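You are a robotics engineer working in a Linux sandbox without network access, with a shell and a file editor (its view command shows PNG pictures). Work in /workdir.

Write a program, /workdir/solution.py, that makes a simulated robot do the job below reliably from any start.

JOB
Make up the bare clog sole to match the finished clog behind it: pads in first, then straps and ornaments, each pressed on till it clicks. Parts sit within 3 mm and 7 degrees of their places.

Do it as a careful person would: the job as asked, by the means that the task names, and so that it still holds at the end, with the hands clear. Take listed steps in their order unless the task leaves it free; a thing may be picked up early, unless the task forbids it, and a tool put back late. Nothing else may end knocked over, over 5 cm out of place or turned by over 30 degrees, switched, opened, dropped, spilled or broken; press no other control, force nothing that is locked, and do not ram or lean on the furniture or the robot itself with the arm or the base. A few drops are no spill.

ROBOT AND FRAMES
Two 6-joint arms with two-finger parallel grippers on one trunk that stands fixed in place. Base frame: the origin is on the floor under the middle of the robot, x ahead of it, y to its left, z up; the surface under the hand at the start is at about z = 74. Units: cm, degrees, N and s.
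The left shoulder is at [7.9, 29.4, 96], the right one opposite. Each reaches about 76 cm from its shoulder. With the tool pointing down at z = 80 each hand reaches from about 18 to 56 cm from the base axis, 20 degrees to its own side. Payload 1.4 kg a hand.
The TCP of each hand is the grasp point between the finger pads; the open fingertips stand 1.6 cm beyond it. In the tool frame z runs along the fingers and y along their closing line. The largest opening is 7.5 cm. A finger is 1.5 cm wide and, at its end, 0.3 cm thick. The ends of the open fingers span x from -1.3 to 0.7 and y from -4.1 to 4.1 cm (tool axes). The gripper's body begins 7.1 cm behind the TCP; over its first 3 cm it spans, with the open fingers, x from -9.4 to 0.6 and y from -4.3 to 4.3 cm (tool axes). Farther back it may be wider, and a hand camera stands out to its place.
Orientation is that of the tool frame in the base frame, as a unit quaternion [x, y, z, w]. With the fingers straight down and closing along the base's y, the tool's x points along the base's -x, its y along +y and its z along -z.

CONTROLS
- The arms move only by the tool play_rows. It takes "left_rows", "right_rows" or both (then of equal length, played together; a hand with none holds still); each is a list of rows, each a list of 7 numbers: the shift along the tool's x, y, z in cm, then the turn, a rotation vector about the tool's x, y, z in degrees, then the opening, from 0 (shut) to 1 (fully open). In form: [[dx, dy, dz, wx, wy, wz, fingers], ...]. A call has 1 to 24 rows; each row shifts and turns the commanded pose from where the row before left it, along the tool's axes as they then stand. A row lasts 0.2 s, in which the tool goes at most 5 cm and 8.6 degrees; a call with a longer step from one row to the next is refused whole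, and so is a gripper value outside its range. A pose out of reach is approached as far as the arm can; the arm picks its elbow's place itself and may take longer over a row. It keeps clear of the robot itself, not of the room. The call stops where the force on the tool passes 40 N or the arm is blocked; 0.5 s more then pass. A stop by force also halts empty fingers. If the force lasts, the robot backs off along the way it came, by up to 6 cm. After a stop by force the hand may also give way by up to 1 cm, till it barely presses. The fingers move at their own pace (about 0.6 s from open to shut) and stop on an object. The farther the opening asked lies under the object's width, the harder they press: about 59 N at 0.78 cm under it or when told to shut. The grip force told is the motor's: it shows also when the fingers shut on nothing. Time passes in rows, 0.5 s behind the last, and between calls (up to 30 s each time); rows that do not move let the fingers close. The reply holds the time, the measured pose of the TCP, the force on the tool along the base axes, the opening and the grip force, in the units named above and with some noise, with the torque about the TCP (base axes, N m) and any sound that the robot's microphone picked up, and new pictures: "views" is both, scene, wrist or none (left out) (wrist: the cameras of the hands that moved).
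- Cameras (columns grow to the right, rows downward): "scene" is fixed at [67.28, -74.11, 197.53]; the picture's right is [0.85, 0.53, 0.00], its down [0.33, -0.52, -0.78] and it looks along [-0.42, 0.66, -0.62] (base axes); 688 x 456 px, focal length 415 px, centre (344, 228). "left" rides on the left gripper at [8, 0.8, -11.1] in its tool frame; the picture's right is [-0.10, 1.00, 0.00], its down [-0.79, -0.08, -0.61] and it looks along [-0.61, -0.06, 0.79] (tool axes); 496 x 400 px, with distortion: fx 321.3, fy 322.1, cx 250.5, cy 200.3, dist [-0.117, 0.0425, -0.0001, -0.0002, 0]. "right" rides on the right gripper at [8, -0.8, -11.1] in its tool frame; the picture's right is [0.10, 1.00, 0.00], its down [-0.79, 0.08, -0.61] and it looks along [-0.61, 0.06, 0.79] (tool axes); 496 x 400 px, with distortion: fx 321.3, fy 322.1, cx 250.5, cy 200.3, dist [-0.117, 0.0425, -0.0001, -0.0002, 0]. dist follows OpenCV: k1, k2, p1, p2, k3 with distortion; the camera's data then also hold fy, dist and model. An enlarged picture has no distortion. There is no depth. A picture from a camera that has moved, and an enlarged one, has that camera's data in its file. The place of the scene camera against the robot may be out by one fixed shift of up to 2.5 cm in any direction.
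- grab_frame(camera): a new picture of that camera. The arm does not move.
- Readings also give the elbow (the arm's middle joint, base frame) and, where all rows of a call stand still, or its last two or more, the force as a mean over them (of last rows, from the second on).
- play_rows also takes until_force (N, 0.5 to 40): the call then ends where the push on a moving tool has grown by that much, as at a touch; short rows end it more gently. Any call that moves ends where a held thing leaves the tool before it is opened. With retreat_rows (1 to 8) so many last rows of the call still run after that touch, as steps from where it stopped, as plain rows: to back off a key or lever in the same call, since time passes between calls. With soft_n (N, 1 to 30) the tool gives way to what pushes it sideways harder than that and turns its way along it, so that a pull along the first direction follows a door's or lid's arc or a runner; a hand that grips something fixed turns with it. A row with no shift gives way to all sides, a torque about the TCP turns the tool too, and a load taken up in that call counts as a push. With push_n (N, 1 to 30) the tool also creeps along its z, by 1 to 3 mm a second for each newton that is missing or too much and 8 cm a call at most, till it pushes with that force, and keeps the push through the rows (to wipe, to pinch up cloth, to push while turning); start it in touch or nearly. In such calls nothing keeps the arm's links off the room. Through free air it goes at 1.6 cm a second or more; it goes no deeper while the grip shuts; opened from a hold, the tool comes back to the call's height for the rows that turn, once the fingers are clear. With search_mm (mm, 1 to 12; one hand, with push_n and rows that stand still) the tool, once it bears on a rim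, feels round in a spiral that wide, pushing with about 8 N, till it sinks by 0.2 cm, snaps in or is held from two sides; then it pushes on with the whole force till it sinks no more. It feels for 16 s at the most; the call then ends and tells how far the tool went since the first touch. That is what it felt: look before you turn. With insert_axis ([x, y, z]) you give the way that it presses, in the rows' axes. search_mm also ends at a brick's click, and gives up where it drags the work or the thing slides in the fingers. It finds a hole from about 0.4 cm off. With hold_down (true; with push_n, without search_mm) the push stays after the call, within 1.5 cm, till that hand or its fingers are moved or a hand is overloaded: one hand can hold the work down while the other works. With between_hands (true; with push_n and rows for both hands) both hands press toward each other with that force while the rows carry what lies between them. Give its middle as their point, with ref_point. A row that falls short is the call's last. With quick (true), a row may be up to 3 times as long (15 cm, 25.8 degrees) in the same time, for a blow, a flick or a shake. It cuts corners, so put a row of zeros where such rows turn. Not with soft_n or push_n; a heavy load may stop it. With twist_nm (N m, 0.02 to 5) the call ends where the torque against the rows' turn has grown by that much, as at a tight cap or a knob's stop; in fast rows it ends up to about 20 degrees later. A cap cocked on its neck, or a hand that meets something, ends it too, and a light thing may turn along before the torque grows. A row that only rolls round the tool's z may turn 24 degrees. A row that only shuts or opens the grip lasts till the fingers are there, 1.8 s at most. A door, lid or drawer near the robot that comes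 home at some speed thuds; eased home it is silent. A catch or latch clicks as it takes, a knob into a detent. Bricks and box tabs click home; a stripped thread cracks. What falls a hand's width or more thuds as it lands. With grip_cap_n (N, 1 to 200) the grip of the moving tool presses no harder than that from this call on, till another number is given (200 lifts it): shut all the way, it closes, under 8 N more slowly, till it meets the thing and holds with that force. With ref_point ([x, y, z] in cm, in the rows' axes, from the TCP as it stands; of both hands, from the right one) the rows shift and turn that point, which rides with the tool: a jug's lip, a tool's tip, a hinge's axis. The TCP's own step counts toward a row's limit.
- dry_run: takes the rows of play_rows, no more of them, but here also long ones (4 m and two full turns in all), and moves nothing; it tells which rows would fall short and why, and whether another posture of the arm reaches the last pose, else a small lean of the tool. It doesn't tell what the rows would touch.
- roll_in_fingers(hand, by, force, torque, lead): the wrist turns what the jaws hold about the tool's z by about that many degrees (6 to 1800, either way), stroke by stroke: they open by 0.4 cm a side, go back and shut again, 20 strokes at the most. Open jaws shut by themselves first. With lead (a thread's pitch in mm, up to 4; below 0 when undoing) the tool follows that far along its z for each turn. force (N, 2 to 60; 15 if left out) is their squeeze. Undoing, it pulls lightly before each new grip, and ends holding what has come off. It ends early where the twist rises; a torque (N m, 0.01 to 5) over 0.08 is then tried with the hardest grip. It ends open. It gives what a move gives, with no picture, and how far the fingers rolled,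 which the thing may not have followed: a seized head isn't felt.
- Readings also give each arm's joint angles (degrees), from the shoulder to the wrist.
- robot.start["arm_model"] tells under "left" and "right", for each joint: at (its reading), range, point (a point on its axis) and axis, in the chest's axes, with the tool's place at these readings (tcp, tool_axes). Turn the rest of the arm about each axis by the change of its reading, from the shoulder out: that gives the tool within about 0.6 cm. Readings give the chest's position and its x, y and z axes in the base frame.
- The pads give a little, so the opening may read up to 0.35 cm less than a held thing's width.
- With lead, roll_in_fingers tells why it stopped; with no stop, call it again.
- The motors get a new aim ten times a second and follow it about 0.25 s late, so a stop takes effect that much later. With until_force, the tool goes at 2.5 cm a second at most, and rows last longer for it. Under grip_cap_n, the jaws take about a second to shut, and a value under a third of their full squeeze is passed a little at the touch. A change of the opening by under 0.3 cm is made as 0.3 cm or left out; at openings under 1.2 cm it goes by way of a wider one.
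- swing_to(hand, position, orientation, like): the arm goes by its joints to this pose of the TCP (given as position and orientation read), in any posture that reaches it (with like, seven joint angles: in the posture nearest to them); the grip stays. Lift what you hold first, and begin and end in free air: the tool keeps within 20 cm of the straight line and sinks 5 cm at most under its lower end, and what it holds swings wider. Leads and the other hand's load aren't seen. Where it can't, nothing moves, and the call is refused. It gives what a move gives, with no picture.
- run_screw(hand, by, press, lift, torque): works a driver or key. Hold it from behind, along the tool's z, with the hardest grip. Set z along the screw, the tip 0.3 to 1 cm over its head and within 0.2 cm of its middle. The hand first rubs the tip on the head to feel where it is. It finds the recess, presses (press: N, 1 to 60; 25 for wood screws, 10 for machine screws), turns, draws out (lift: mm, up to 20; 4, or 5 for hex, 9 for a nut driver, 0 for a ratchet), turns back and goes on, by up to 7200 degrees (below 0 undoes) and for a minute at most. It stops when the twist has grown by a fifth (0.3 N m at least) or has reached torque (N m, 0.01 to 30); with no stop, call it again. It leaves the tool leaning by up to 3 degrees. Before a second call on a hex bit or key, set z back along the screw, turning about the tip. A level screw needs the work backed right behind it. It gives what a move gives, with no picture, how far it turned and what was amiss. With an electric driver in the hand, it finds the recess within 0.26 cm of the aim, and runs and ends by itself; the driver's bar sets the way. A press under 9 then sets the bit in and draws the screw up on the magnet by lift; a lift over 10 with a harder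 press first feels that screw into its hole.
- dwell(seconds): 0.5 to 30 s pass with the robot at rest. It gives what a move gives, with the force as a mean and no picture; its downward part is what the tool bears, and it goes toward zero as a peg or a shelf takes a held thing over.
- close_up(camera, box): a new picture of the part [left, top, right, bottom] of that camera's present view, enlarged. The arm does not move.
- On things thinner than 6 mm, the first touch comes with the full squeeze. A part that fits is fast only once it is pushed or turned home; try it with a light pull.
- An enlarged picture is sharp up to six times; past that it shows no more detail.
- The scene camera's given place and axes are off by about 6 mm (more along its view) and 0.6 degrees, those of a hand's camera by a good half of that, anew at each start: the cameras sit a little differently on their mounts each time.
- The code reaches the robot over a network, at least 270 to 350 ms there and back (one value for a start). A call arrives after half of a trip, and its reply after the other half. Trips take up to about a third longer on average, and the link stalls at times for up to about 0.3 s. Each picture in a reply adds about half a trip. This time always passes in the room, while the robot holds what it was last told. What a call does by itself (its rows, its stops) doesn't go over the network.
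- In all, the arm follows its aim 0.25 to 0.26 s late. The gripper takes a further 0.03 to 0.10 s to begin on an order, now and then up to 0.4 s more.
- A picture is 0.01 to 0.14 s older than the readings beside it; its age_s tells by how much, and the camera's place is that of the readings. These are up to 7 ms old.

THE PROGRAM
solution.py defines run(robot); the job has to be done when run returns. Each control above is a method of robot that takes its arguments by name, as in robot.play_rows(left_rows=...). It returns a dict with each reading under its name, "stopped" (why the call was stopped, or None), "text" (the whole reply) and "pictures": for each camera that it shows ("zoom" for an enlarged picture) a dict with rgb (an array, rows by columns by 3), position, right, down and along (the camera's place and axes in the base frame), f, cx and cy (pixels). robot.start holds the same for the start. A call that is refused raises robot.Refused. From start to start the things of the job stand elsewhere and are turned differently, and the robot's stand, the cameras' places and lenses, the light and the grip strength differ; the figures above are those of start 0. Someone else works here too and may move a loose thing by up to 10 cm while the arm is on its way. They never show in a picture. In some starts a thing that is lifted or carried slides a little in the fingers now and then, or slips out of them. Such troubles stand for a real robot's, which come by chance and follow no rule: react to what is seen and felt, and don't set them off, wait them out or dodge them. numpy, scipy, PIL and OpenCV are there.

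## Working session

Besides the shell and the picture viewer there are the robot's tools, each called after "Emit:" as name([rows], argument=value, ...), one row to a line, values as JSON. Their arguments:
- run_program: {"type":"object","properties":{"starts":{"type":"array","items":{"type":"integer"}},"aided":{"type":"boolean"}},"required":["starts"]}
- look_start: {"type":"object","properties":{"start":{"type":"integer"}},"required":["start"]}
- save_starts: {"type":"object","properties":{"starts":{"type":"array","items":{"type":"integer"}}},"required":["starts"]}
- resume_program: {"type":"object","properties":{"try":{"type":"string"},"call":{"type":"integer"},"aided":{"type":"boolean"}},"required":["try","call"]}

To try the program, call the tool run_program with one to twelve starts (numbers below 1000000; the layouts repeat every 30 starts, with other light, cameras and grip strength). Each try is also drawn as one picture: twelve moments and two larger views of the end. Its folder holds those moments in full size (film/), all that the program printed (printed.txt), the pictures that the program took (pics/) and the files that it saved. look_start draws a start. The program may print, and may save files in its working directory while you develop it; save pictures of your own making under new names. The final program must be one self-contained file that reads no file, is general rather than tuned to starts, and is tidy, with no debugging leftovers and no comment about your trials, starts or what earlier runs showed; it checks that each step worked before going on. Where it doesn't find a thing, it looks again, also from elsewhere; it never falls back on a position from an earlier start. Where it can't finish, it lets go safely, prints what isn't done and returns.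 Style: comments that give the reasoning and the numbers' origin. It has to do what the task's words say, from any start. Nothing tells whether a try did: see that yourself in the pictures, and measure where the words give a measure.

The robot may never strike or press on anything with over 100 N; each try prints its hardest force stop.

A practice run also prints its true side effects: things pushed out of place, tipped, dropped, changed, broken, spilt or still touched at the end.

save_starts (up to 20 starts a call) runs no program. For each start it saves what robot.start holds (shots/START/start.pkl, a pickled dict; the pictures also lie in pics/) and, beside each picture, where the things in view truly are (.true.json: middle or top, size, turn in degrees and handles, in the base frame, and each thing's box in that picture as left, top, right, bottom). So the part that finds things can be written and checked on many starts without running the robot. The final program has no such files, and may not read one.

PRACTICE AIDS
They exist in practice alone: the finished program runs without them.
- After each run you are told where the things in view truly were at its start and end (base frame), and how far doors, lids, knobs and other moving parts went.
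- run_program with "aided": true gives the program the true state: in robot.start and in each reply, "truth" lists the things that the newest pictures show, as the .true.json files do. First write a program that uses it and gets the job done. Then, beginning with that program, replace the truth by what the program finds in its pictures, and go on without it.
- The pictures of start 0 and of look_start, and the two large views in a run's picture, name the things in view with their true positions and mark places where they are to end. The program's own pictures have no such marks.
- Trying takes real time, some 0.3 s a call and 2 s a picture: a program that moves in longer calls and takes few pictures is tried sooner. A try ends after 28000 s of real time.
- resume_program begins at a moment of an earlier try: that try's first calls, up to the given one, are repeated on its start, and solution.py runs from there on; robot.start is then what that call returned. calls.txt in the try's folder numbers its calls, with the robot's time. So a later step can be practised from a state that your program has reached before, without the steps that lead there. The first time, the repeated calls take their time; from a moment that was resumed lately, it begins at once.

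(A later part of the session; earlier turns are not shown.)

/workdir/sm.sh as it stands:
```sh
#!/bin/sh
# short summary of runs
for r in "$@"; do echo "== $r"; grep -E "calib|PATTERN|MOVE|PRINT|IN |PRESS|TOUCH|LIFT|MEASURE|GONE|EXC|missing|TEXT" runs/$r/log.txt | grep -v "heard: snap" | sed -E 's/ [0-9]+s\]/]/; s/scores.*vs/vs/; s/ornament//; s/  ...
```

Emit:
run_program(starts=[122,124,125,126,128,129,130,131,134,135,136,140], aided=true)

```text
start 122: the program ran to its end; ended at 1062 s after 690 calls; force stops 0; side effects: none; picture: runs/035_start122/film.png
truly, at the start (base frame, cm): bare clog sole middle [51.8, 14.2, 75.7], turned -94.0 degrees; round clog pad middle [46.9, -5.7, 74.4], turned -81.0 degrees; long clog pad middle [40.2, -3.3, 74.4], turned 89.0 degrees; yellow clog strap middle [54.7, 33.5, 75.0], turned -125.0 degrees; brass ornament middle [40.9, 15.6, 74.4], turned -118.0 degrees; red clog strap middle [44.4, 43.6, 75.0], turned 112.0 degrees; flower ornament middle [39.2, 5.7, 74.4], turned -68.0 degrees; blue clog strap middle [35.2, 36.0, 77.4], turned -82.0 degrees; latch follower middle [44.3, -49.2, 75.1], turned -90.0 degrees; keyhole shield middle [43.8, -43.0, 74.4], turned -90.0 degrees; knob rose middle [44.3, -37.0, 74.4], turned -90.0 degrees; latch bolt middle [50.4, -44.2, 74.9], turned -90.0 degrees; dead bolt middle [56.3, -45.7, 75.2], turned -90.0 degrees; finished clog middle [67.8, 15.5, 82.8], turned -90.0 degrees; pattern riser middle [67.8, 15.5, 76.0], turned -90.0 degrees; snib slide middle [62.0, -38.7, 75.0], turned -90.0 degrees
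truly, at the end (base frame, cm): bare clog sole middle [51.8, 14.2, 75.7], turned -95.0 degrees; round clog pad middle [52.3, 22.2, 77.2], turned -93.0 degrees; long clog pad middle [51.6, 9.1, 77.2], turned 85.0 degrees; yellow clog strap middle [51.3, 5.6, 78.6], turned 85.0 degrees; brass ornament middle [51.6, 13.2, 83.1], turned 74.0 degrees; red clog strap middle [51.5, 9.4, 79.2], turned 85.0 degrees; flower ornament middle [51.5, 9.4, 81.9], turned 85.0 degrees; blue clog strap middle [51.6, 13.2, 79.8], turned -95.0 degrees; brass ornament middle [51.3, 5.6, 80.8], turned -64.0 degrees; keyhole shield middle [43.8, -43.0, 74.4], turned -90.0 degrees; latch follower middle [44.3, -49.2, 75.1], turned -90.0 degrees; knob rose middle [44.3, -37.0, 74.4], turned -90.0 degrees; latch bolt middle [50.4, -44.2, 74.9], turned -90.0 degrees; red tape gun middle [45.7, 59.2, 76.9], turned 5.0 degrees; dead bolt middle [56.3, -45.7, 75.2], turned -90.0 degrees; snib slide middle [62.0, -38.7, 75.0], turned -90.0 degrees
truly, parts that move: small brown carton right bottom flap turns from 90 (shut) to 0 (open) degrees: -0 at the start, -0 to -0 on the way, -0 at the end; small brown carton back top flap turns from 90 (shut) to 0 (open) degrees: 0 at the start, 0 to 0 on the way, 0 at the end; small brown carton back wall turns from 90 (shut) to 0 (open) degrees: 178 at the start, 178 to 178 on the way, 178 at the end; small brown carton back bottom flap turns from 90 (shut) to 0 (open) degrees: 0 at the start, 0 to 0 on the way, 0 at the end
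[68] The long pad: it was not where it had been seen.
[690] The clog is made up.
[690] cpu 34

start 124: the program ran to its end; ended at 1000 s after 668 calls; force stops 0; side effects: none; picture: runs/035_start124/film.png
truly, at the start (base frame, cm): bare clog sole middle [55.9, 17.5, 75.7], turned -85.0 degrees; round clog pad middle [57.9, -6.0, 74.4], turned -111.0 degrees; long clog pad middle [46.3, -1.5, 74.4], turned -55.0 degrees; yellow clog strap middle [56.1, 36.3, 76.2], turned -72.0 degrees; brass ornament middle [45.2, 9.5, 74.4], turned -122.0 degrees; red clog strap middle [48.4, 44.8, 76.8], turned -84.0 degrees; flower ornament middle [38.9, 3.0, 74.4], turned -125.0 degrees; blue clog strap middle [40.5, 36.7, 75.0], turned -135.0 degrees; brass ornament middle [43.0, -11.4, 74.4], turned -119.0 degrees
truly, at the end (base frame, cm): bare clog sole middle [55.9, 17.5, 75.7], turned -85.0 degrees; round clog pad middle [55.2, 25.4, 77.2], turned 95.0 degrees; long clog pad middle [56.3, 12.4, 77.2], turned -85.0 degrees; yellow clog strap middle [56.8, 9.0, 78.6], turned -85.0 degrees; brass ornament middle [55.8, 16.5, 83.1], turned 27.0 degrees; red clog strap middle [56.3, 12.8, 79.2], turned -85.0 degrees; flower ornament middle [56.3, 12.8, 81.9], turned -145.0 degrees; blue clog strap middle [55.8, 16.5, 79.8], turned -85.0 degrees; brass ornament middle [56.8, 9.0, 80.8], turned -89.0 degrees; keyhole shield middle [48.8, -43.0, 74.4], turned -90.0 degrees; latch follower middle [49.3, -49.2, 75.1], turned -90.0 degrees; knob rose middle [49.3, -37.0, 74.4], turned -90.0 degrees; latch bolt middle [55.4, -44.3, 74.9], turned -90.0 degrees; red tape gun middle [50.7, 59.2, 76.9], turned 5.0 degrees; dead bolt middle [61.3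, -45.8, 75.2], turned -90.0 degrees
truly, parts that move: small brown carton back wall turns from 90 (shut) to 0 (open) degrees: 178 at the start, 178 to 178 on the way, 178 at the end; small brown carton back bottom flap turns from 90 (shut) to 0 (open) degrees: 0 at the start, 0 to 0 on the way, 0 at the end; small brown carton back top flap turns from 90 (shut) to 0 (open) degrees: 0 at the start, 0 to 0 on the way, 0 at the end; small brown carton right wall turns from 90 (shut) to 0 (open) degrees: 2 at the start, 2 to 2 on the way, 2 at the end; small brown carton right top flap turns from 90 (shut) to 0 (open) degrees: -0 at the start, -0 to -0 on the way, -0 at the end
[595] The brass ornament: the fingers didn't shut on it as they should.
[668] The clog is made up.
[668] cpu 30

start 125: the program ran to its end; ended at 964 s after 653 calls; force stops 0; side effects: none; picture: runs/035_start125/film.png
truly, at the start (base frame, cm): bare clog sole middle [33.5, 7.1, 75.7], turned -100.0 degrees; round clog pad middle [39.4, -16.9, 74.4], turned -47.0 degrees; long clog pad middle [30.1, -15.8, 74.4], turned -89.0 degrees; yellow clog strap middle [38.6, 27.3, 75.0], turned 106.0 degrees; red clog strap middle [41.5, 33.9, 76.8], turned -86.0 degrees; flower ornament middle [24.3, -16.1, 74.4], turned -87.0 degrees; blue clog strap middle [22.3, 26.5, 77.4], turned -80.0 degrees; brass ornament middle [22.8, -8.2, 74.4], turned 177.0 degrees; finished clog middle [57.8, 5.5, 82.8], turned -90.0 degrees; pattern riser middle [57.8, 5.5, 76.0], turned -90.0 degrees; snib slide middle [52.0, -48.7, 75.0], turned -90.0 degrees; latch bolt middle [40.4, -54.3, 74.9], turned -90.0 degrees; dead bolt middle [46.3, -55.8, 75.2], turned -90.0 degrees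; thumb nut middle [57.8, -50.0, 74.6], turned -90.0 degrees
truly, at the end (base frame, cm): bare clog sole middle [33.4, 7.1, 75.7], turned -100.0 degrees; round clog pad middle [34.6, 15.1, 77.2], turned 81.0 degrees; long clog pad middle [32.7, 1.9, 77.2], turned -100.0 degrees; yellow clog strap middle [32.2, -1.4, 78.6], turned -100.0 degrees; brass ornament middle [32.2, -1.5, 80.8], turned -115.0 degrees; red clog strap middle [32.7, 2.3, 79.2], turned -100.0 degrees; flower ornament middle [32.7, 2.3, 81.9], turned -100.0 degrees; blue clog strap middle [33.1, 6.1, 79.8], turned -100.0 degrees; brass ornament middle [33.1, 6.1, 83.1], turned -178.0 degrees; knob rose middle [34.3, -47.0, 74.4], turned -90.0 degrees; red tape gun middle [35.7, 49.2, 76.9], turned 5.0 degrees; keyhole shield middle [33.8, -53.0, 74.4], turned -90.0 degrees; latch bolt middle [40.4, -54.3, 74.9], turned -90.0 degrees; latch follower middle [34.3, -59.2, 75.1], turned -90.0 degrees; dead bolt middle [46.3, -55.8, 75.2], turned -90.0 degrees; snib slide middle [52.0, -48.7, 75.0], turned -90.0 degrees
truly, parts that move: small brown carton back bottom flap turns from 90 (shut) to 0 (open) degrees: 0 at the start, 0 to 0 on the way, 0 at the end; small brown carton back wall turns from 90 (shut) to 0 (open) degrees: 178 at the start, 178 to 178 on the way, 178 at the end; small brown carton back top flap turns from 90 (shut) to 0 (open) degrees: 0 at the start, 0 to 0 on the way, 0 at the end; small brown carton right bottom flap turns from 90 (shut) to 0 (open) degrees: -0 at the start, -0 to -0 on the way, -0 at the end; small brown carton right wall turns from 90 (shut) to 0 (open) degrees: 2 at the start, 2 to 2 on the way, 2 at the end; small brown carton right top flap turns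 from 90 (shut) to 0 (open) degrees: -0 at the start, -0 to -0 on the way, -0 at the end
[653] The clog is made up.
[653] cpu 29

start 126: the program ran to its end; ended at 1039 s after 658 calls; force stops 0; side effects: none; picture: runs/035_start126/film.png
truly, at the start (base frame, cm): bare clog sole middle [49.4, 8.7, 75.7], turned -104.0 degrees; round clog pad middle [55.0, -9.9, 74.4], turned -94.0 degrees; long clog pad middle [41.4, -9.7, 74.4], turned -78.0 degrees; yellow clog strap middle [40.3, 28.9, 76.2], turned -99.0 degrees; brass ornament middle [31.9, 2.2, 74.4], turned 171.0 degrees; red clog strap middle [39.5, 37.3, 75.0], turned 43.0 degrees; flower ornament middle [37.8, 1.3, 74.4], turned 82.0 degrees; blue clog strap middle [31.3, 23.8, 77.4], turned -103.0 degrees; brass ornament middle [41.2, -16.0, 74.4], turned -71.0 degrees; knob rose middle [44.3, -42.0, 74.4], turned -90.0 degrees; finished clog middle [67.8, 10.5, 82.8], turned -90.0 degrees; pattern riser middle [67.8, 10.5, 76.0], turned -90.0 degrees
truly, at the end (base frame, cm): bare clog sole middle [49.4, 8.6, 75.7], turned -104.0 degrees; round clog pad middle [51.3, 16.4, 77.3], turned -104.0 degrees; long clog pad middle [48.4, 3.6, 77.2], turned -104.0 degrees; yellow clog strap middle [47.6, 0.2, 78.6], turned -104.0 degrees; brass ornament middle [49.0, 7.7, 83.1], turned 122.0 degrees; red clog strap middle [48.3, 4.0, 79.2], turned 76.0 degrees; flower ornament middle [48.3, 4.0, 81.9], turned 16.0 degrees; blue clog strap middle [49.0, 7.7, 79.8], turned -104.0 degrees; brass ornament middle [47.6, 0.2, 80.8], turned -16.0 degrees; knob rose middle [44.3, -42.0, 74.4], turned -90.0 degrees; keyhole shield middle [43.8, -48.0, 74.4], turned -90.0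 degrees; latch follower middle [44.3, -54.2, 75.1], turned -90.0 degrees; red tape gun middle [45.7, 54.2, 76.9], turned 5.0 degrees; latch bolt middle [50.4, -49.3, 74.9], turned -90.0 degrees; dead bolt middle [56.3, -50.8, 75.2], turned -90.0 degrees; small brown carton right bottom flap middle [34.1, 74.5, 74.4], turned to -0.0 degrees (shut 90.0, open 0.0)
truly, parts that move: small brown carton right bottom flap turns from 90 (shut) to 0 (open) degrees: -0 at the start, -0 to -0 on the way, -0 at the end; small brown carton back bottom flap turns from 90 (shut) to 0 (open) degrees: 0 at the start, 0 to 0 on the way, 0 at the end; small brown carton right wall turns from 90 (shut) to 0 (open) degrees: 2 at the start, 2 to 2 on the way, 2 at the end; small brown carton right top flap turns from 90 (shut) to 0 (open) degrees: -0 at the start, -0 to -0 on the way, -0 at the end; small brown carton back wall turns from 90 (shut) to 0 (open) degrees: 178 at the start, 178 to 178 on the way, 178 at the end; small brown carton back top flap turns from 90 (shut) to 0 (open) degrees: 0 at the start, 0 to 0 on the way, 0 at the end
[328] The red strap: it was not where it had been seen.
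[395] The red strap: it was not where it had been seen.
[658] The clog is made up.
[658] cpu 45

start 128: the program ran to its end; ended at 1138 s after 728 calls; force stops 0; side effects: none; picture: runs/035_start128/film.png
truly, at the start (base frame, cm): bare clog sole middle [46.9, 16.5, 75.7], turned -90.0 degrees; round clog pad middle [61.2, 0.4, 74.4], turned -111.0 degrees; long clog pad middle [47.0, -8.3, 74.4], turned -72.0 degrees; yellow clog strap middle [58.8, 27.0, 76.2], turned -89.0 degrees; brass ornament middle [34.8, 12.0, 74.4], turned -82.0 degrees; red clog strap middle [56.5, 45.0, 75.0], turned 169.0 degrees; flower ornament middle [35.9, -0.2, 74.4], turned 18.0 degrees; blue clog strap middle [42.4, 39.9, 75.0], turned 71.0 degrees; brass ornament middle [40.4, -7.1, 74.4], turned -66.0 degrees; latch follower middle [49.3, -49.2, 75.1], turned -90.0 degrees; keyhole shield middle [48.8, -43.0, 74.4], turned -90.0 degrees; knob rose middle [49.3, -37.0, 74.4], turned -90.0 degrees; latch bolt middle [55.4, -44.2, 74.9], turned -90.0 degrees; dead bolt middle [61.3, -45.7, 75.2], turned -90.0 degrees; finished clog middle [72.8, 15.5, 82.8], turned -90.0 degrees
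truly, at the end (base frame, cm): bare clog sole middle [46.8, 16.5, 75.7], turned -90.0 degrees; round clog pad middle [46.5, 24.5, 77.2], turned -89.0 degrees; long clog pad middle [47.0, 11.4, 77.2], turned -90.0 degrees; yellow clog strap middle [47.1, 7.9, 78.6], turned -90.0 degrees; brass ornament middle [46.7, 15.5, 83.1], turned -87.0 degrees; red clog strap middle [46.9, 11.7, 79.2], turned -90.0 degrees; flower ornament middle [46.9, 11.7, 81.9], turned -30.0 degrees; blue clog strap middle [46.7, 15.5, 79.8], turned 91.0 degrees; brass ornament middle [47.1, 7.9, 80.8], turned -81.0 degrees; keyhole shield middle [48.8, -43.0, 74.4], turned -90.0 degrees; knob rose middle [49.3, -37.0, 74.4], turned -90.0 degrees; latch bolt middle [55.4, -44.2, 74.9], turned -90.0 degrees; red tape gun middle [50.7, 59.2, 76.9], turned 5.0 degrees; dead bolt middle [61.3, -45.7, 75.2], turned -90.0 degrees
truly, parts that move: small brown carton right wall turns from 90 (shut) to 0 (open) degrees: 2 at the start, 2 to 2 on the way, 2 at the end; small brown carton right bottom flap turns from 90 (shut) to 0 (open) degrees: -0 at the start, -0 to -0 on the way, -0 at the end; small brown carton back wall turns from 90 (shut) to 0 (open) degrees: 178 at the start, 178 to 178 on the way, 178 at the end; small brown carton back top flap turns from 90 (shut) to 0 (open) degrees: 0 at the start, 0 to 0 on the way, 0 at the end; small brown carton back bottom flap turns from 90 (shut) to 0 (open) degrees: 0 at the start, 0 to 0 on the way, 0 at the end
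[728] The clog is made up.
[728] cpu 41

start 129: the program ran to its end; ended at 994 s after 698 calls; force stops 0; side effects: none; picture: runs/035_start129/film.png
truly, at the start (base frame, cm): bare clog sole middle [40.1, 7.0, 75.7], turned 11.0 degrees; round clog pad middle [56.2, -15.2, 74.4], turned -66.0 degrees; long clog pad middle [37.6, -5.4, 74.4], turned -59.0 degrees; yellow clog strap middle [40.7, 19.9, 76.2], turned -100.0 degrees; brass ornament middle [43.6, -4.1, 74.4], turned -92.0 degrees; red clog strap middle [58.5, 32.4, 76.8], turned -59.0 degrees; flower ornament middle [47.4, -19.5, 74.4], turned -103.0 degrees; blue clog strap middle [40.3, 26.3, 77.4], turned -81.0 degrees; brass ornament middle [36.1, -17.6, 74.4], turned -110.0 degrees; finished clog middle [67.8, 5.5, 82.8], turned -90.0 degrees; pattern riser middle [67.8, 5.5, 76.0], turned -90.0 degrees; knob rose middle [44.3, -47.0, 74.4], turned -90.0 degrees
truly, at the end (base frame, cm): bare clog sole middle [40.1, 7.0, 75.7], turned 11.0 degrees; round clog pad middle [32.3, 5.4, 77.2], turned 9.0 degrees; long clog pad middle [45.1, 8.1, 77.3], turned 10.0 degrees; yellow clog strap middle [48.5, 8.9, 78.6], turned -169.0 degrees; brass ornament middle [41.1, 7.1, 83.1], turned -66.0 degrees; red clog strap middle [44.8, 8.0, 79.2], turned -170.0 degrees; flower ornament middle [44.8, 8.0, 81.9], turned -50.0 degrees; blue clog strap middle [41.1, 7.1, 79.8], turned -169.0 degrees; brass ornament middle [48.5, 8.9, 80.8], turned -66.0 degrees; knob rose middle [44.3, -47.0, 74.4], turned -90.0 degrees; red tape gun middle [45.7, 49.2, 76.9], turned 5.0 degrees; keyhole shield middle [43.8, -53.0, 74.4], turned -90.0 degrees; latch follower middle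 [44.3, -59.2, 75.1], turned -90.0 degrees; latch bolt middle [50.4, -54.3, 74.9], turned -90.0 degrees; small brown carton back bottom flap middle [33.7, 73.0, 75.1], turned to 0.0 degrees (shut 90.0, open 0.0); dead bolt middle [56.3, -55.8, 75.2], turned -90.0 degrees
truly, parts that move: small brown carton back bottom flap turns from 90 (shut) to 0 (open) degrees: 0 at the start, 0 to 0 on the way, 0 at the end; small brown carton back wall turns from 90 (shut) to 0 (open) degrees: 178 at the start, 178 to 178 on the way, 178 at the end; small brown carton right bottom flap turns from 90 (shut) to 0 (open) degrees: -0 at the start, -0 to -0 on the way, -0 at the end; small brown carton right wall turns from 90 (shut) to 0 (open) degrees: 2 at the start, 2 to 2 on the way, 2 at the end; small brown carton right top flap turns from 90 (shut) to 0 (open) degrees: -0 at the start, -0 to -0 on the way, -0 at the end; small brown carton back top flap turns from 90 (shut) to 0 (open) degrees: 0 at the start, 0 to 0 on the way, 0 at the end
[600] The brass ornament: the fingers didn't come to rest beside it.
[698] The clog is made up.
[698] cpu 39

start 130: the program ran to its end; ended at 956 s after 632 calls; force stops 0; side effects: none; picture: runs/035_start130/film.png
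truly, at the start (base frame, cm): bare clog sole middle [47.7, 11.9, 75.7], turned -81.0 degrees; round clog pad middle [46.1, -5.9, 74.4], turned -73.0 degrees; long clog pad middle [31.8, 1.3, 74.4], turned -90.0 degrees; yellow clog strap middle [49.0, 33.8, 76.2], turned -91.0 degrees; brass ornament middle [31.1, 7.7, 74.4], turned -55.0 degrees; red clog strap middle [59.5, 37.7, 75.0], turned -134.0 degrees; flower ornament middle [30.9, -10.0, 74.4], turned -161.0 degrees; blue clog strap middle [33.7, 26.8, 75.0], turned -178.0 degrees; brass ornament middle [33.5, -15.4, 74.4], turned -99.0 degrees; knob rose middle [44.3, -42.0, 74.4], turned -90.0 degrees; finished clog middle [67.8, 10.5, 82.8], turned -90.0 degrees; pattern riser middle [67.8, 10.5, 76.0], turned -90.0 degrees
truly, at the end (base frame, cm): bare clog sole middle [47.8, 11.8, 75.7], turned -81.0 degrees; round clog pad middle [46.3, 19.7, 77.2], turned -81.0 degrees; long clog pad middle [48.8, 6.8, 77.2], turned -81.0 degrees; yellow clog strap middle [49.4, 3.3, 78.6], turned -81.0 degrees; brass ornament middle [47.8, 10.8, 83.1], turned -65.0 degrees; red clog strap middle [48.6, 7.1, 79.2], turned 99.0 degrees; flower ornament middle [48.6, 7.1, 81.9], turned -141.0 degrees; blue clog strap middle [47.8, 10.8, 79.8], turned 99.0 degrees; brass ornament middle [49.4, 3.3, 80.8], turned -93.0 degrees; knob rose middle [44.3, -42.0, 74.4], turned -90.0 degrees; keyhole shield middle [43.8, -48.0, 74.4], turned -90.0 degrees; latch follower middle [44.3, -54.2, 75.1], turned -90.0 degrees; red tape gun middle [45.7, 54.2, 76.9], turned 5.0 degrees; latch bolt middle [50.4, -49.3, 74.9], turned -90.0 degrees; dead bolt middle [56.3, -50.8, 75.2], turned -90.0 degrees; snib slide middle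 [62.0, -43.7, 75.0], turned -90.0 degrees
truly, parts that move: small brown carton back bottom flap turns from 90 (shut) to 0 (open) degrees: 0 at the start, 0 to 0 on the way, 0 at the end; small brown carton right bottom flap turns from 90 (shut) to 0 (open) degrees: -0 at the start, -0 to -0 on the way, -0 at the end; small brown carton right wall turns from 90 (shut) to 0 (open) degrees: 2 at the start, 2 to 2 on the way, 2 at the end; small brown carton right top flap turns from 90 (shut) to 0 (open) degrees: -0 at the start, -0 to -0 on the way, -0 at the end; small brown carton back top flap turns from 90 (shut) to 0 (open) degrees: 0 at the start, 0 to 0 on the way, 0 at the end; small brown carton back wall turns from 90 (shut) to 0 (open) degrees: 178 at the start, 178 to 178 on the way, 178 at the end
[495] The flower ornament: it was not where it had been seen.
[632] The clog is made up.
[632] cpu 29

start 131: the program ran to its end; ended at 1011 s after 628 calls; force stops 0; side effects: none; picture: runs/035_start131/film.png
truly, at the start (base frame, cm): bare clog sole middle [42.7, 10.8, 75.7], turned -85.0 degrees; round clog pad middle [55.2, 2.6, 74.4], turned -104.0 degrees; long clog pad middle [42.4, -8.5, 74.4], turned -100.0 degrees; yellow clog strap middle [56.5, 22.7, 75.0], turned 85.0 degrees; brass ornament middle [27.8, 12.0, 74.4], turned -83.0 degrees; red clog strap middle [62.3, 35.1, 76.8], turned -60.0 degrees; flower ornament middle [31.5, -12.9, 74.4], turned 58.0 degrees; blue clog strap middle [40.4, 26.5, 77.4], turned -91.0 degrees; brass ornament middle [42.5, -16.9, 74.4], turned -87.0 degrees; red tape gun middle [45.7, 54.2, 76.9], turned 5.0 degrees; knob rose middle [44.3, -42.0, 74.4], turned -90.0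 degrees; small brown carton right bottom flap middle [34.1, 74.5, 74.4], turned to -0.0 degrees (shut 90.0, open 0.0); keyhole shield middle [43.8, -48.0, 74.4], turned -90.0 degrees; small brown carton back bottom flap middle [33.7, 78.0, 75.1], turned to 0.0 degrees (shut 90.0, open 0.0); small brown carton right wall middle [42.3, 74.5, 74.4], turned to 2.0 degrees (shut 90.0, open 0.0)
truly, at the end (base frame, cm): bare clog sole middle [42.6, 10.8, 75.7], turned -85.0 degrees; round clog pad middle [41.7, 18.7, 77.2], turned -85.0 degrees; long clog pad middle [43.4, 5.7, 77.2], turned -85.0 degrees; yellow clog strap middle [43.7, 2.3, 78.6], turned -85.0 degrees; brass ornament middle [43.7, 2.3, 80.8], turned -128.0 degrees; red clog strap middle [43.2, 6.1, 79.2], turned -85.0 degrees; flower ornament middle [43.2, 6.1, 81.9], turned -25.0 degrees; blue clog strap middle [42.6, 9.8, 79.8], turned -85.0 degrees; brass ornament middle [42.6, 9.8, 83.1], turned -49.0 degrees; knob rose middle [44.3, -42.0, 74.4], turned -90.0 degrees; keyhole shield middle [43.8, -48.0, 74.4], turned -90.0 degrees; latch follower middle [44.3, -54.2, 75.1], turned -90.0 degrees; red tape gun middle [45.7, 54.2, 76.9], turned 5.0 degrees; latch bolt middle [50.4, -49.3, 74.9], turned -90.0 degrees; dead bolt middle [56.3, -50.8, 75.2], turned -90.0 degrees; snib slide middle [62.0, -43.7, 75.0], turned -90.0 degrees
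truly, parts that move: small brown carton right bottom flap turns from 90 (shut) to 0 (open) degrees: -0 at the start, -0 to -0 on the way, -0 at the end; small brown carton back bottom flap turns from 90 (shut) to 0 (open) degrees: 0 at the start, 0 to 0 on the way, 0 at the end; small brown carton right wall turns from 90 (shut) to 0 (open) degrees: 2 at the start, 2 to 2 on the way, 2 at the end; small brown carton right top flap turns from 90 (shut) to 0 (open) degrees: -0 at the start, -0 to -0 on the way, -0 at the end; small brown carton back wall turns from 90 (shut) to 0 (open) degrees: 178 at the start, 178 to 178 on the way, 178 at the end; small brown carton back top flap turns from 90 (shut) to 0 (open) degrees: 0 at the start, 0 to 0 on the way, 0 at the end
[628] The clog is made up.
[628] cpu 26

start 134: the program ran to its end; ended at 1019 s after 656 calls; force stops 0; side effects: none; picture: runs/035_start134/film.png
truly, at the start (base frame, cm): bare clog sole middle [50.2, 14.4, 75.7], turned -93.0 degrees; round clog pad middle [41.7, -9.2, 74.4], turned -67.0 degrees; long clog pad middle [34.4, 7.3, 74.4], turned -70.0 degrees; yellow clog strap middle [38.5, 37.4, 75.0], turned -145.0 degrees; brass ornament middle [28.1, 16.2, 74.4], turned -59.0 degrees; red clog strap middle [52.6, 42.3, 76.8], turned -95.0 degrees; flower ornament middle [36.9, -2.4, 74.4], turned -92.0 degrees; blue clog strap middle [34.6, 26.7, 77.4], turned -62.0 degrees; brass ornament middle [28.2, -10.4, 74.4], turned -50.0 degrees; keyhole shield middle [43.8, -43.0, 74.4], turned -90.0 degrees; latch follower middle [44.3, -49.2, 75.1], turned -90.0 degrees; knob rose middle [44.3, -37.0, 74.4], turned -90.0 degrees; latch bolt middle [50.4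, -44.3, 74.9], turned -90.0 degrees; dead bolt middle [56.3, -45.8, 75.2], turned -90.0 degrees; snib slide middle [62.0, -38.7, 75.0], turned -90.0 degrees; finished clog middle [67.8, 15.5, 82.8], turned -90.0 degrees
truly, at the end (base frame, cm): bare clog sole middle [50.2, 14.4, 75.7], turned -93.0 degrees; round clog pad middle [50.6, 22.3, 77.2], turned 88.0 degrees; long clog pad middle [50.2, 9.2, 77.2], turned -93.0 degrees; yellow clog strap middle [50.0, 5.8, 78.6], turned 87.0 degrees; brass ornament middle [50.0, 13.4, 83.1], turned -128.0 degrees; red clog strap middle [50.0, 9.6, 79.2], turned -93.0 degrees; flower ornament middle [50.0, 9.6, 81.9], turned -153.0 degrees; blue clog strap middle [50.0, 13.4, 79.8], turned -93.0 degrees; brass ornament middle [50.0, 5.8, 80.8], turned -120.0 degrees; keyhole shield middle [43.8, -43.0, 74.4], turned -90.0 degrees; latch follower middle [44.3, -49.2, 75.1], turned -90.0 degrees; knob rose middle [44.3, -37.0, 74.4], turned -90.0 degrees; latch bolt middle [50.4, -44.3, 74.9], turned -90.0 degrees; red tape gun middle [45.7, 59.2, 76.9], turned 5.0 degrees; dead bolt middle [56.3, -45.8, 75.2], turned -90.0 degrees; snib slide middle [62.0, -38.7, 75.0], turned -90.0 degrees
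truly, parts that move: small brown carton back top flap turns from 90 (shut) to 0 (open) degrees: 0 at the start, 0 to 0 on the way, 0 at the end; small brown carton right bottom flap turns from 90 (shut) to 0 (open) degrees: -0 at the start, -0 to -0 on the way, -0 at the end; small brown carton back wall turns from 90 (shut) to 0 (open) degrees: 178 at the start, 178 to 178 on the way, 178 at the end; small brown carton back bottom flap turns from 90 (shut) to 0 (open) degrees: 0 at the start, 0 to 0 on the way, 0 at the end
[69] The long pad: it was not where it had been seen.
[323] The yellow strap: a straight move is out of reach.
[656] The clog is made up.
[656] cpu 34

start 135: the program ran to its end; ended at 1157 s after 742 calls; force stops 0; side effects: none; picture: runs/035_start135/film.png
truly, at the start (base frame, cm): bare clog sole middle [49.6, 17.2, 75.7], turned -100.0 degrees; round clog pad middle [60.7, -5.8, 74.4], turned -90.0 degrees; long clog pad middle [41.3, -8.9, 74.4], turned -47.0 degrees; yellow clog strap middle [61.7, 31.7, 76.2], turned -119.0 degrees; brass ornament middle [34.0, 6.3, 74.4], turned -75.0 degrees; red clog strap middle [43.8, 40.2, 75.0], turned -100.0 degrees; flower ornament middle [50.0, -11.1, 74.4], turned -122.0 degrees; blue clog strap middle [36.1, 25.1, 77.4], turned -91.0 degrees; brass ornament middle [38.8, 2.6, 74.4], turned -105.0 degrees; knob rose middle [49.3, -37.0, 74.4], turned -90.0 degrees; keyhole shield middle [48.8, -43.0, 74.4], turned -90.0 degrees; finished clog middle [72.8, 15.5, 82.8], turned -90.0 degrees
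truly, at the end (base frame, cm): bare clog sole middle [49.5, 17.2, 75.7], turned -100.0 degrees; long clog pad middle [48.8, 12.2, 77.2], turned -100.0 degrees; yellow clog strap middle [48.2, 8.7, 78.6], turned -100.0 degrees; brass ornament middle [48.2, 8.7, 80.8], turned -121.0 degrees; red clog strap middle [48.7, 12.5, 79.2], turned 80.0 degrees; flower ornament middle [48.7, 12.5, 81.9], turned 140.0 degrees; blue clog strap middle [49.2, 16.2, 79.8], turned -100.0 degrees; brass ornament middle [49.2, 16.2, 83.1], turned -10.0 degrees; keyhole shield middle [48.8, -43.0, 74.4], turned -90.0 degrees; knob rose middle [49.3, -37.0, 74.4], turned -90.0 degrees; latch bolt middle [55.4, -44.3, 74.9], turned -90.0 degrees; red tape gun middle [50.7, 59.2, 76.9], turned 5.0 degrees; dead bolt middle [61.3, -45.8, 75.2], turned -90.0 degrees
truly, parts that move: small brown carton right bottom flap turns from 90 (shut) to 0 (open) degrees: -0 at the start, -0 to -0 on the way, -0 at the end; small brown carton right wall turns from 90 (shut) to 0 (open) degrees: 2 at the start, 2 to 2 on the way, 2 at the end; small brown carton right top flap turns from 90 (shut) to 0 (open) degrees: -0 at the start, -0 to -0 on the way, -0 at the end; small brown carton back bottom flap turns from 90 (shut) to 0 (open) degrees: 0 at the start, 0 to 0 on the way, 0 at the end; small brown carton back wall turns from 90 (shut) to 0 (open) degrees: 178 at the start, 178 to 178 on the way, 178 at the end
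[598] The flower ornament: it has slid in the fingers, so its height there isn't known.
[742] The clog is made up.
[742] cpu 45

start 136: the program ran to its end; ended at 1147 s after 720 calls; force stops 0; side effects: none; picture: runs/035_start136/film.png
truly, at the start (base frame, cm): bare clog sole middle [36.0, 7.2, 75.7], turned -74.0 degrees; round clog pad middle [38.9, -16.4, 74.4], turned -89.0 degrees; long clog pad middle [30.3, -17.5, 74.4], turned -71.0 degrees; yellow clog strap middle [40.2, 28.7, 76.2], turned -75.0 degrees; brass ornament middle [19.6, -7.8, 74.4], turned -80.0 degrees; red clog strap middle [52.6, 30.4, 76.8], turned -84.0 degrees; flower ornament middle [32.3, -10.8, 74.4], turned -91.0 degrees; blue clog strap middle [25.6, 27.4, 75.0], turned -102.0 degrees; brass ornament middle [19.1, -12.0, 74.4], turned -161.0 degrees; red tape gun middle [35.7, 49.2, 76.9], turned 5.0 degrees; knob rose middle [34.3, -47.0, 74.4], turned -90.0 degrees; small brown carton right wall middle [32.3, 69.5, 74.4], turned to 2.0 degrees (shut 90.0, open 0.0); small brown carton right bottom flap middle [24.1, 69.5, 74.4], turned to -0.0 degrees (shut 90.0, open 0.0); small brown carton right top flap middle [40.6, 69.5, 74.4], turned to -0.0 degrees (shut 90.0, open 0.0); small brown carton back wall middle [32.3, 73.0, 75.1], turned to 178.0 degrees (shut 90.0, open 0.0); small brown carton back bottom flap middle [23.7, 73.0, 75.1], turned to 0.0 degrees (shut 90.0, open 0.0)
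truly, at the end (base frame, cm): bare clog sole middle [36.0, 7.3, 75.7], turned -74.0 degrees; round clog pad middle [33.6, 15.0, 77.2], turned -76.0 degrees; long clog pad middle [37.5, 2.2, 77.2], turned -74.0 degrees; yellow clog strap middle [38.5, -0.9, 78.6], turned -74.0 degrees; brass ornament middle [36.1, 6.3, 83.1], turned -175.0 degrees; red clog strap middle [37.3, 2.7, 79.2], turned -74.0 degrees; flower ornament middle [37.3, 2.7, 81.9], turned -74.0 degrees; blue clog strap middle [36.1, 6.3, 79.8], turned 106.0 degrees; brass ornament middle [38.5, -0.9, 80.8], turned -121.0 degrees; knob rose middle [34.3, -47.0, 74.4], turned -90.0 degrees; red tape gun middle [35.7, 49.2, 76.9], turned 5.0 degrees; keyhole shield middle [33.8, -53.0, 74.4], turned -90.0 degrees; latch bolt middle [40.4, -54.3, 74.9], turned -90.0 degrees; latch follower middle [34.3, -59.2, 75.1], turned -90.0 degrees; dead bolt middle [46.3, -55.8, 75.2], turned -90.0 degrees; small brown carton back bottom flap middle [23.7, 73.0, 75.1], turned to 0.0 degrees (shut 90.0, open 0.0)
truly, parts that move: small brown carton right wall turns from 90 (shut) to 0 (open) degrees: 2 at the start, 2 to 2 on the way, 2 at the end; small brown carton right bottom flap turns from 90 (shut) to 0 (open) degrees: -0 at the start, -0 to -0 on the way, -0 at the end; small brown carton right top flap turns from 90 (shut) to 0 (open) degrees: -0 at the start, -0 to -0 on the way, -0 at the end; small brown carton back wall turns from 90 (shut) to 0 (open) degrees: 178 at the start, 178 to 178 on the way, 178 at the end; small brown carton back bottom flap turns from 90 (shut) to 0 (open) degrees: 0 at the start, 0 to 0 on the way, 0 at the end; small brown carton back top flap turns from 90 (shut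) to 0 (open) degrees: 0 at the start, 0 to 0 on the way, 0 at the end
[578] The flower ornament: it didn't click.
[720] The clog is made up.
[720] cpu 37

start 140: the program ran to its end; ended at 1040 s after 662 calls; force stops 0; side effects: none; picture: runs/035_start140/film.png
truly, at the start (base frame, cm): bare clog sole middle [44.7, 10.8, 75.7], turned -82.0 degrees; round clog pad middle [48.8, -11.1, 74.4], turned -108.0 degrees; long clog pad middle [32.4, 0.3, 74.4], turned -57.0 degrees; yellow clog strap middle [56.4, 25.5, 75.0], turned -93.0 degrees; brass ornament middle [33.4, 8.1, 74.4], turned -109.0 degrees; red clog strap middle [40.4, 37.5, 76.8], turned -74.0 degrees; flower ornament middle [39.3, -9.8, 74.4], turned -107.0 degrees; blue clog strap middle [31.8, 31.7, 77.4], turned -78.0 degrees; brass ornament middle [34.7, -11.9, 74.4], turned -90.0 degrees; knob rose middle [44.3, -42.0, 74.4], turned -90.0 degrees; finished clog middle [67.8, 10.5, 82.8], turned -90.0 degrees; pattern riser middle [67.8, 10.5, 76.0], turned -90.0 degrees
truly, at the end (base frame, cm): bare clog sole middle [44.7, 10.9, 75.7], turned -83.0 degrees; round clog pad middle [43.6, 19.0, 77.2], turned 97.0 degrees; long clog pad middle [45.6, 5.8, 77.2], turned -83.0 degrees; yellow clog strap middle [45.9, 2.4, 78.6], turned -83.0 degrees; brass ornament middle [45.9, 2.4, 80.8], turned -101.0 degrees; red clog strap middle [45.3, 6.2, 79.2], turned -83.0 degrees; flower ornament middle [45.3, 6.2, 81.9], turned -23.0 degrees; blue clog strap middle [44.6, 9.9, 79.8], turned -83.0 degrees; brass ornament middle [44.6, 9.9, 83.1], turned -96.0 degrees; knob rose middle [44.3, -42.0, 74.4], turned -90.0 degrees; keyhole shield middle [43.8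, -48.0, 74.4], turned -90.0 degrees; latch follower middle [44.3, -54.2, 75.1], turned -90.0 degrees; red tape gun middle [45.7, 54.2, 76.9], turned 5.0 degrees; latch bolt middle [50.4, -49.3, 74.9], turned -90.0 degrees; dead bolt middle [56.3, -50.8, 75.2], turned -90.0 degrees; snib slide middle [62.0, -43.7, 75.0], turned -90.0 degrees
truly, parts that move: small brown carton back bottom flap turns from 90 (shut) to 0 (open) degrees: 0 at the start, 0 to 0 on the way, 0 at the end; small brown carton right bottom flap turns from 90 (shut) to 0 (open) degrees: -0 at the start, -0 to -0 on the way, -0 at the end; small brown carton right wall turns from 90 (shut) to 0 (open) degrees: 2 at the start, 2 to 2 on the way, 2 at the end; small brown carton right top flap turns from 90 (shut) to 0 (open) degrees: -0 at the start, -0 to -0 on the way, -0 at the end
[591] The brass ornament: it was not where it had been seen.
[662] The clog is made up.
[662] cpu 33
```

View /workdir/runs/035_start135/film.png

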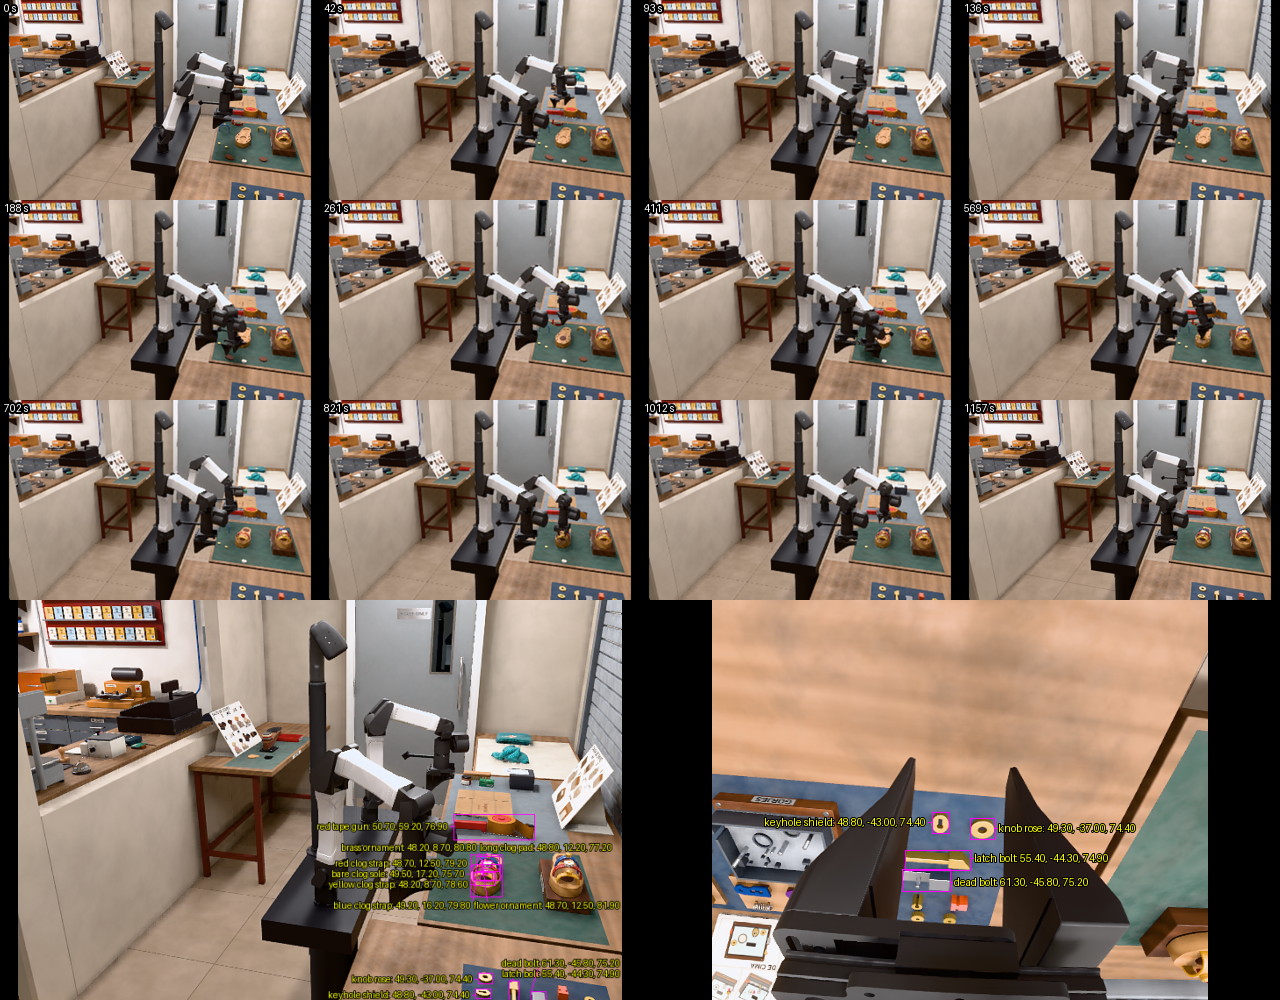

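```bash
cd /workdir && ./sm.sh 035_start136 | tail -22; ./sm.sh 035_start134 | sed -n 14,26p; ./sm.sh 035_start135 | tail -22
```

```text
[380] MOVE blue strap [28.02 -4.03] lean 0 left tilt 0 width 2.0 home
[413] IN blue strap True steps 11
[423] PRESS [7, 11, 14, 15, 1] CLICK 
[426] MOVE brass [ 19.23 -12.2 ] lean 0 right tilt 23 width 1.7 carry to [ 24. -12.] lean 0
[461] MOVE brass [ 24.08 -11.92] lean 0 left tilt 0 width 1.7 home
[503] IN brass True steps 10
[507] PRESS [5, 0] CLICK 
[510] MOVE flower [ 32.54 -10.46] lean 0 left tilt 0 width 2.7 home
[563] IN flower True steps 16
[575] PRESS [5, 9, 11, 14, 16, 17, 22, 25, 27, 29, -1] no click 
[578] LIFT off ok
[578] PRINT The flower : it didn't click.
[599] MOVE flower [44.1 15.95] lean 0 left tilt 0 width 2.7 home
[644] IN flower True steps 11
[648] PRESS [5, 2] CLICK 
[651] MOVE brass [19.73 -7.96] lean 0 left tilt 23 width 1.7 home
[693] IN brass True steps 10
[698] PRESS [6, 8, 1] CLICK 
[707] MEASURE brass [ 0. -0.01 0.06 -0.07 0.21 -0.06] score 0.97 vs truth [ 0.27 0.03 -0. ] yaw -74.3/-175.0 tilt 0
[713] MEASURE brass [-0.02 -0.03 0.05 -1.4 1.33 0.67] score 0.96 vs truth [ 0.39 -0.05 0.09] yaw -74.3/-121.0 tilt 0
[719] MEASURE flower [ 0.01 -0. 0.09 0.67 -0.1 -0.23] score 0.96 vs truth [0.38 0.08 0.06] yaw -104.3/-74.0 tilt 0
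[720] PRINT The clog is made up.
[205] MEASURE round pad [ 0.07 0.07 -0.03 -0.36 0.24 0.8 ] score 0.93 vs truth [0.18 0.08 0.04] yaw -93.1/88.0 tilt 0
[209] TOUCH left tilt 0 q [ 9.58 57.15 56.46 65.8 90.43 1.7 ]
[227] PRESS [8, 11, 13, 16, 18, 21, 23, 2] no click 
[235] MEASURE round pad [ 0.07 0.08 -0.03 -0.25 0.18 0.74] score 0.95 vs truth [0.23 0.05 0.05] yaw -93.1/88.0 tilt 0
[235] MOVE yellow strap [36.79 36.32] lean 90 left tilt 1 width 0.4 carry to [36. 20.] lean 90
[265] MOVE yellow strap [36.14 19.95] lean 90 right tilt 46 width 0.4 carry to [32. 0.] lean 6
[301] MOVE yellow strap [31.89 0.05] lean 0 left tilt 8 width 2.0 home
[323] PRINT The yellow strap: a straight move is out of reach.
[335] MOVE yellow strap [39.68 16.01] lean 0 left tilt 16 width 2.0 home
[370] IN yellow strap True steps 9
[382] PRESS [6, 10, 11, 14, 19, 20, 1] CLICK 
[385] MOVE red strap [52.9 42.45] lean 0 left tilt 8 width 2.0 home
[418] IN red strap True steps 12
[385] MOVE red strap [40.08 31.89] lean 0 left tilt 8 width 2.0 home
[421] IN red strap True steps 11
[430] PRESS [8, 10, 14, 14, 18, 1] CLICK 
[433] MOVE blue strap [36.16 25.58] lean 0 left tilt 8 width 2.0 home
[466] IN blue strap True steps 13
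[477] PRESS [6, 10, 11, 15, 18, 2] CLICK 
[480] MOVE brass [34.2 6.58] lean 0 left tilt 0 width 1.7 home
[519] IN brass True steps 10
[524] PRESS [7, 0] CLICK 
[527] MOVE flower [ 50.22 -10.67] lean 0 right tilt 0 width 2.7 carry to [36. -4.] lean 0
[567] MOVE flower [35.86 -3.73] lean 0 left tilt 0 width 2.7 home
[598] PRINT The flower : it has slid in the fingers, so its height there isn't known.
[620] MOVE flower [39.95 19.95] lean 0 left tilt 0 width 2.7 home
[662] IN flower True steps 11
[667] PRESS [7, 1] CLICK 
[670] MOVE brass [39.06 2.9 ] lean 0 left tilt 0 width 1.7 home
[716] IN brass True steps 13
[720] PRESS [6, 9, 2] CLICK 
[729] MEASURE brass [ 0.01 -0. 0.07 0.2 -0.22 0.05] score 0.98 vs truth [0.26 0.48 0.01] yaw -100.5/-10.0 tilt 0
[735] MEASURE brass [-0.01 -0.05 0.07 -2.97 0.47 1.28] score 0.97 vs truth [0.25 0.4 0.11] yaw -100.1/-121.0 tilt 0
[741] MEASURE flower [ 0. -0.01 0.1 0.51 0.12 0.19] score 0.96 vs truth [0.26 0.37 0.02] yaw -130.5/140.0 tilt 0
[742] PRINT The clog is made up.
```

```bash
cd /workdir && grep -n "MEASURE round" runs/035_start135/log.txt | cut -c1-200; awk -F'[][ ]' '$2>=301 && $2<=324' runs/035_start134/log.txt | cut -c1-190 | head -20; echo; awk -F'[][ ]' '$2>=540 && $2<=566' runs/035_start136/log.txt | cut -c1-170 | head -40
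```

```text
86:[280 476s] MEASURE round pad [ 0.05 -0.05  0.07  0.51  1.5   1.8 ] score 0.92 vs truth [0.16 0.68 0.12] yaw -100.3/79.0 tilt 0
94:[309 520s] MEASURE round pad [ 0.04 -0.05  0.06  0.86  1.29  0.32] score 0.85 vs truth [0.24 0.58 0.12] yaw -100.3/79.0 tilt 0
[301 505s] MOVE yellow strap [31.89  0.05] lean 0 left tilt 8 width 2.0 home
[307 521s]   confirm yellow strap [32.23 -0.26 74.17] lean 2 vs truth [ 0.31 -0.37  0.47] yaw 150.7/-29.0 tilt 0
[310 525s]   confirm yellow strap [32.23 -0.18 74.51] lean 2 vs truth [ 0.23 -0.39  0.48] yaw 150.6/-29.0 tilt 0
[313 529s]   settle True steps 2 [ 0.06 -0.13  0.04  0.04  0.09 -0.19]
[314 531s]   gripped gap 1.93 of 2.00
[317 534s]   held gap 1.93 [ 0.28  0.01  0.02  0.87 -1.74 -0.47] score 0.94 vs truth [ 0.33 -0.37  0.45] yaw 150.9/-29.0 tilt 1
[321 543s]   held gap 1.93 [ 0.28  0.01  0.02  1.08 -1.82 -0.42] score 0.96 vs truth [ 0.57 -0.04  0.21] yaw -93.2/87.0 tilt 6
[321 543s]   sole [50.79 14.46 77.58] -93.0 score 1.00 vs truth [0.59 0.06 0.18] yaw -93.0/-93.0 tilt 0
[323 547s]   sole [50.58 14.54 77.47] -93.0 score 1.00 vs truth [0.38 0.14 0.07] yaw -93.0/-93.0 tilt 0
[323 547s] PRINT The yellow strap: a straight move is out of reach.

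[540 873s]   held gap 2.63 [-0.1  -0.01  0.11  0.08 -2.89  0.27] score 0.75 vs truth [ 0.11 -0.23  0.12] yaw -1.2/-91.0 tilt 1
[544 882s]   held gap 2.63 [-0.09 -0.02  0.11  0.19 -3.8   0.14] score 0.78 vs truth [ 0.4   0.03 -0.09] yaw 75.8/-14.0 tilt 1
[544 882s]   sole [36.21  7.55 77.47] -74.3 score 0.80 vs truth [0.21 0.34 0.07] yaw -74.3/-74.0 tilt 0
[546 886s]   sole [36.21  7.54 77.51] -74.3 score 0.81 vs truth [0.2  0.33 0.11] yaw -74.3/-74.0 tilt 0
[549 889s]   held gap 2.63 [-0.09 -0.02  0.11  0.22 -3.66  0.24] score 0.75 vs truth [ 0.37  0.05 -0.11] yaw 75.7/-14.0 tilt 3
[549 889s]   sole [36.19  7.56 77.52] -74.2 score 0.83 vs truth [0.18 0.35 0.12] yaw -74.2/-74.0 tilt 0
[549 889s]     off [-0.14 -0.16  1.05 -0.11 -0.16 -0.07] load 0.9
[550 891s]     off [-0.04  0.03  0.67  0.17 -0.3  -0.06] load 0.7
[551 892s]     off [-0.08 -0.05  0.59 -0.01 -0.21 -0.06] load 1.0
[552 894s]     off [ 0.04 -0.05  0.44  0.19 -0.31  0.07] load 0.3
[553 895s]     off [ 0.02 -0.09  0.35  0.07 -0.25  0.07] load 0.9
[556 897s]   held gap 2.63 [-0.09 -0.01  0.11  0.26 -3.62  0.32] score 0.78 vs truth [ 0.34  0.03 -0.12] yaw 75.8/-14.0 tilt 3
[556 897s]   sole [36.15  7.54 77.49] -74.2 score 0.90 vs truth [0.14 0.33 0.09] yaw -74.2/-74.0 tilt 0
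[556 897s]     off [ 0.06 -0.12  0.27  0.08 -0.24 -0.05] load 3.2
[557 899s]     off [ 0.04 -0.04  0.27  0.2  -0.13 -0.04] load 1.9
[558 900s]     off [ 0.02 -0.04  0.28  0.2  -0.08 -0.03] load 0.5
[559 901s]     off [ 0.02 -0.09  0.28  0.09  0.02  0.01] load 3.7
[560 902s]     off [ 0.02 -0.09  0.29  0.07  0.03  0.03] load 3.1
[563 904s]   held gap 2.63 [-0.09 -0.01  0.11  0.31 -3.65  0.34] score 0.78 vs truth [ 0.27  0.03 -0.09] yaw 75.8/-14.0 tilt 3
[563 904s]   sole [36.12  7.52 77.51] -74.3 score 0.89 vs truth [0.12 0.31 0.11] yaw -74.3/-74.0 tilt 0
[563 904s]     off [ 0.06 -0.08  0.28  0.08  0.05  0.11] load 2.6
[563 904s] IN flower ornament True steps 16
[564 906s]   touch_down True load 5.5 
```

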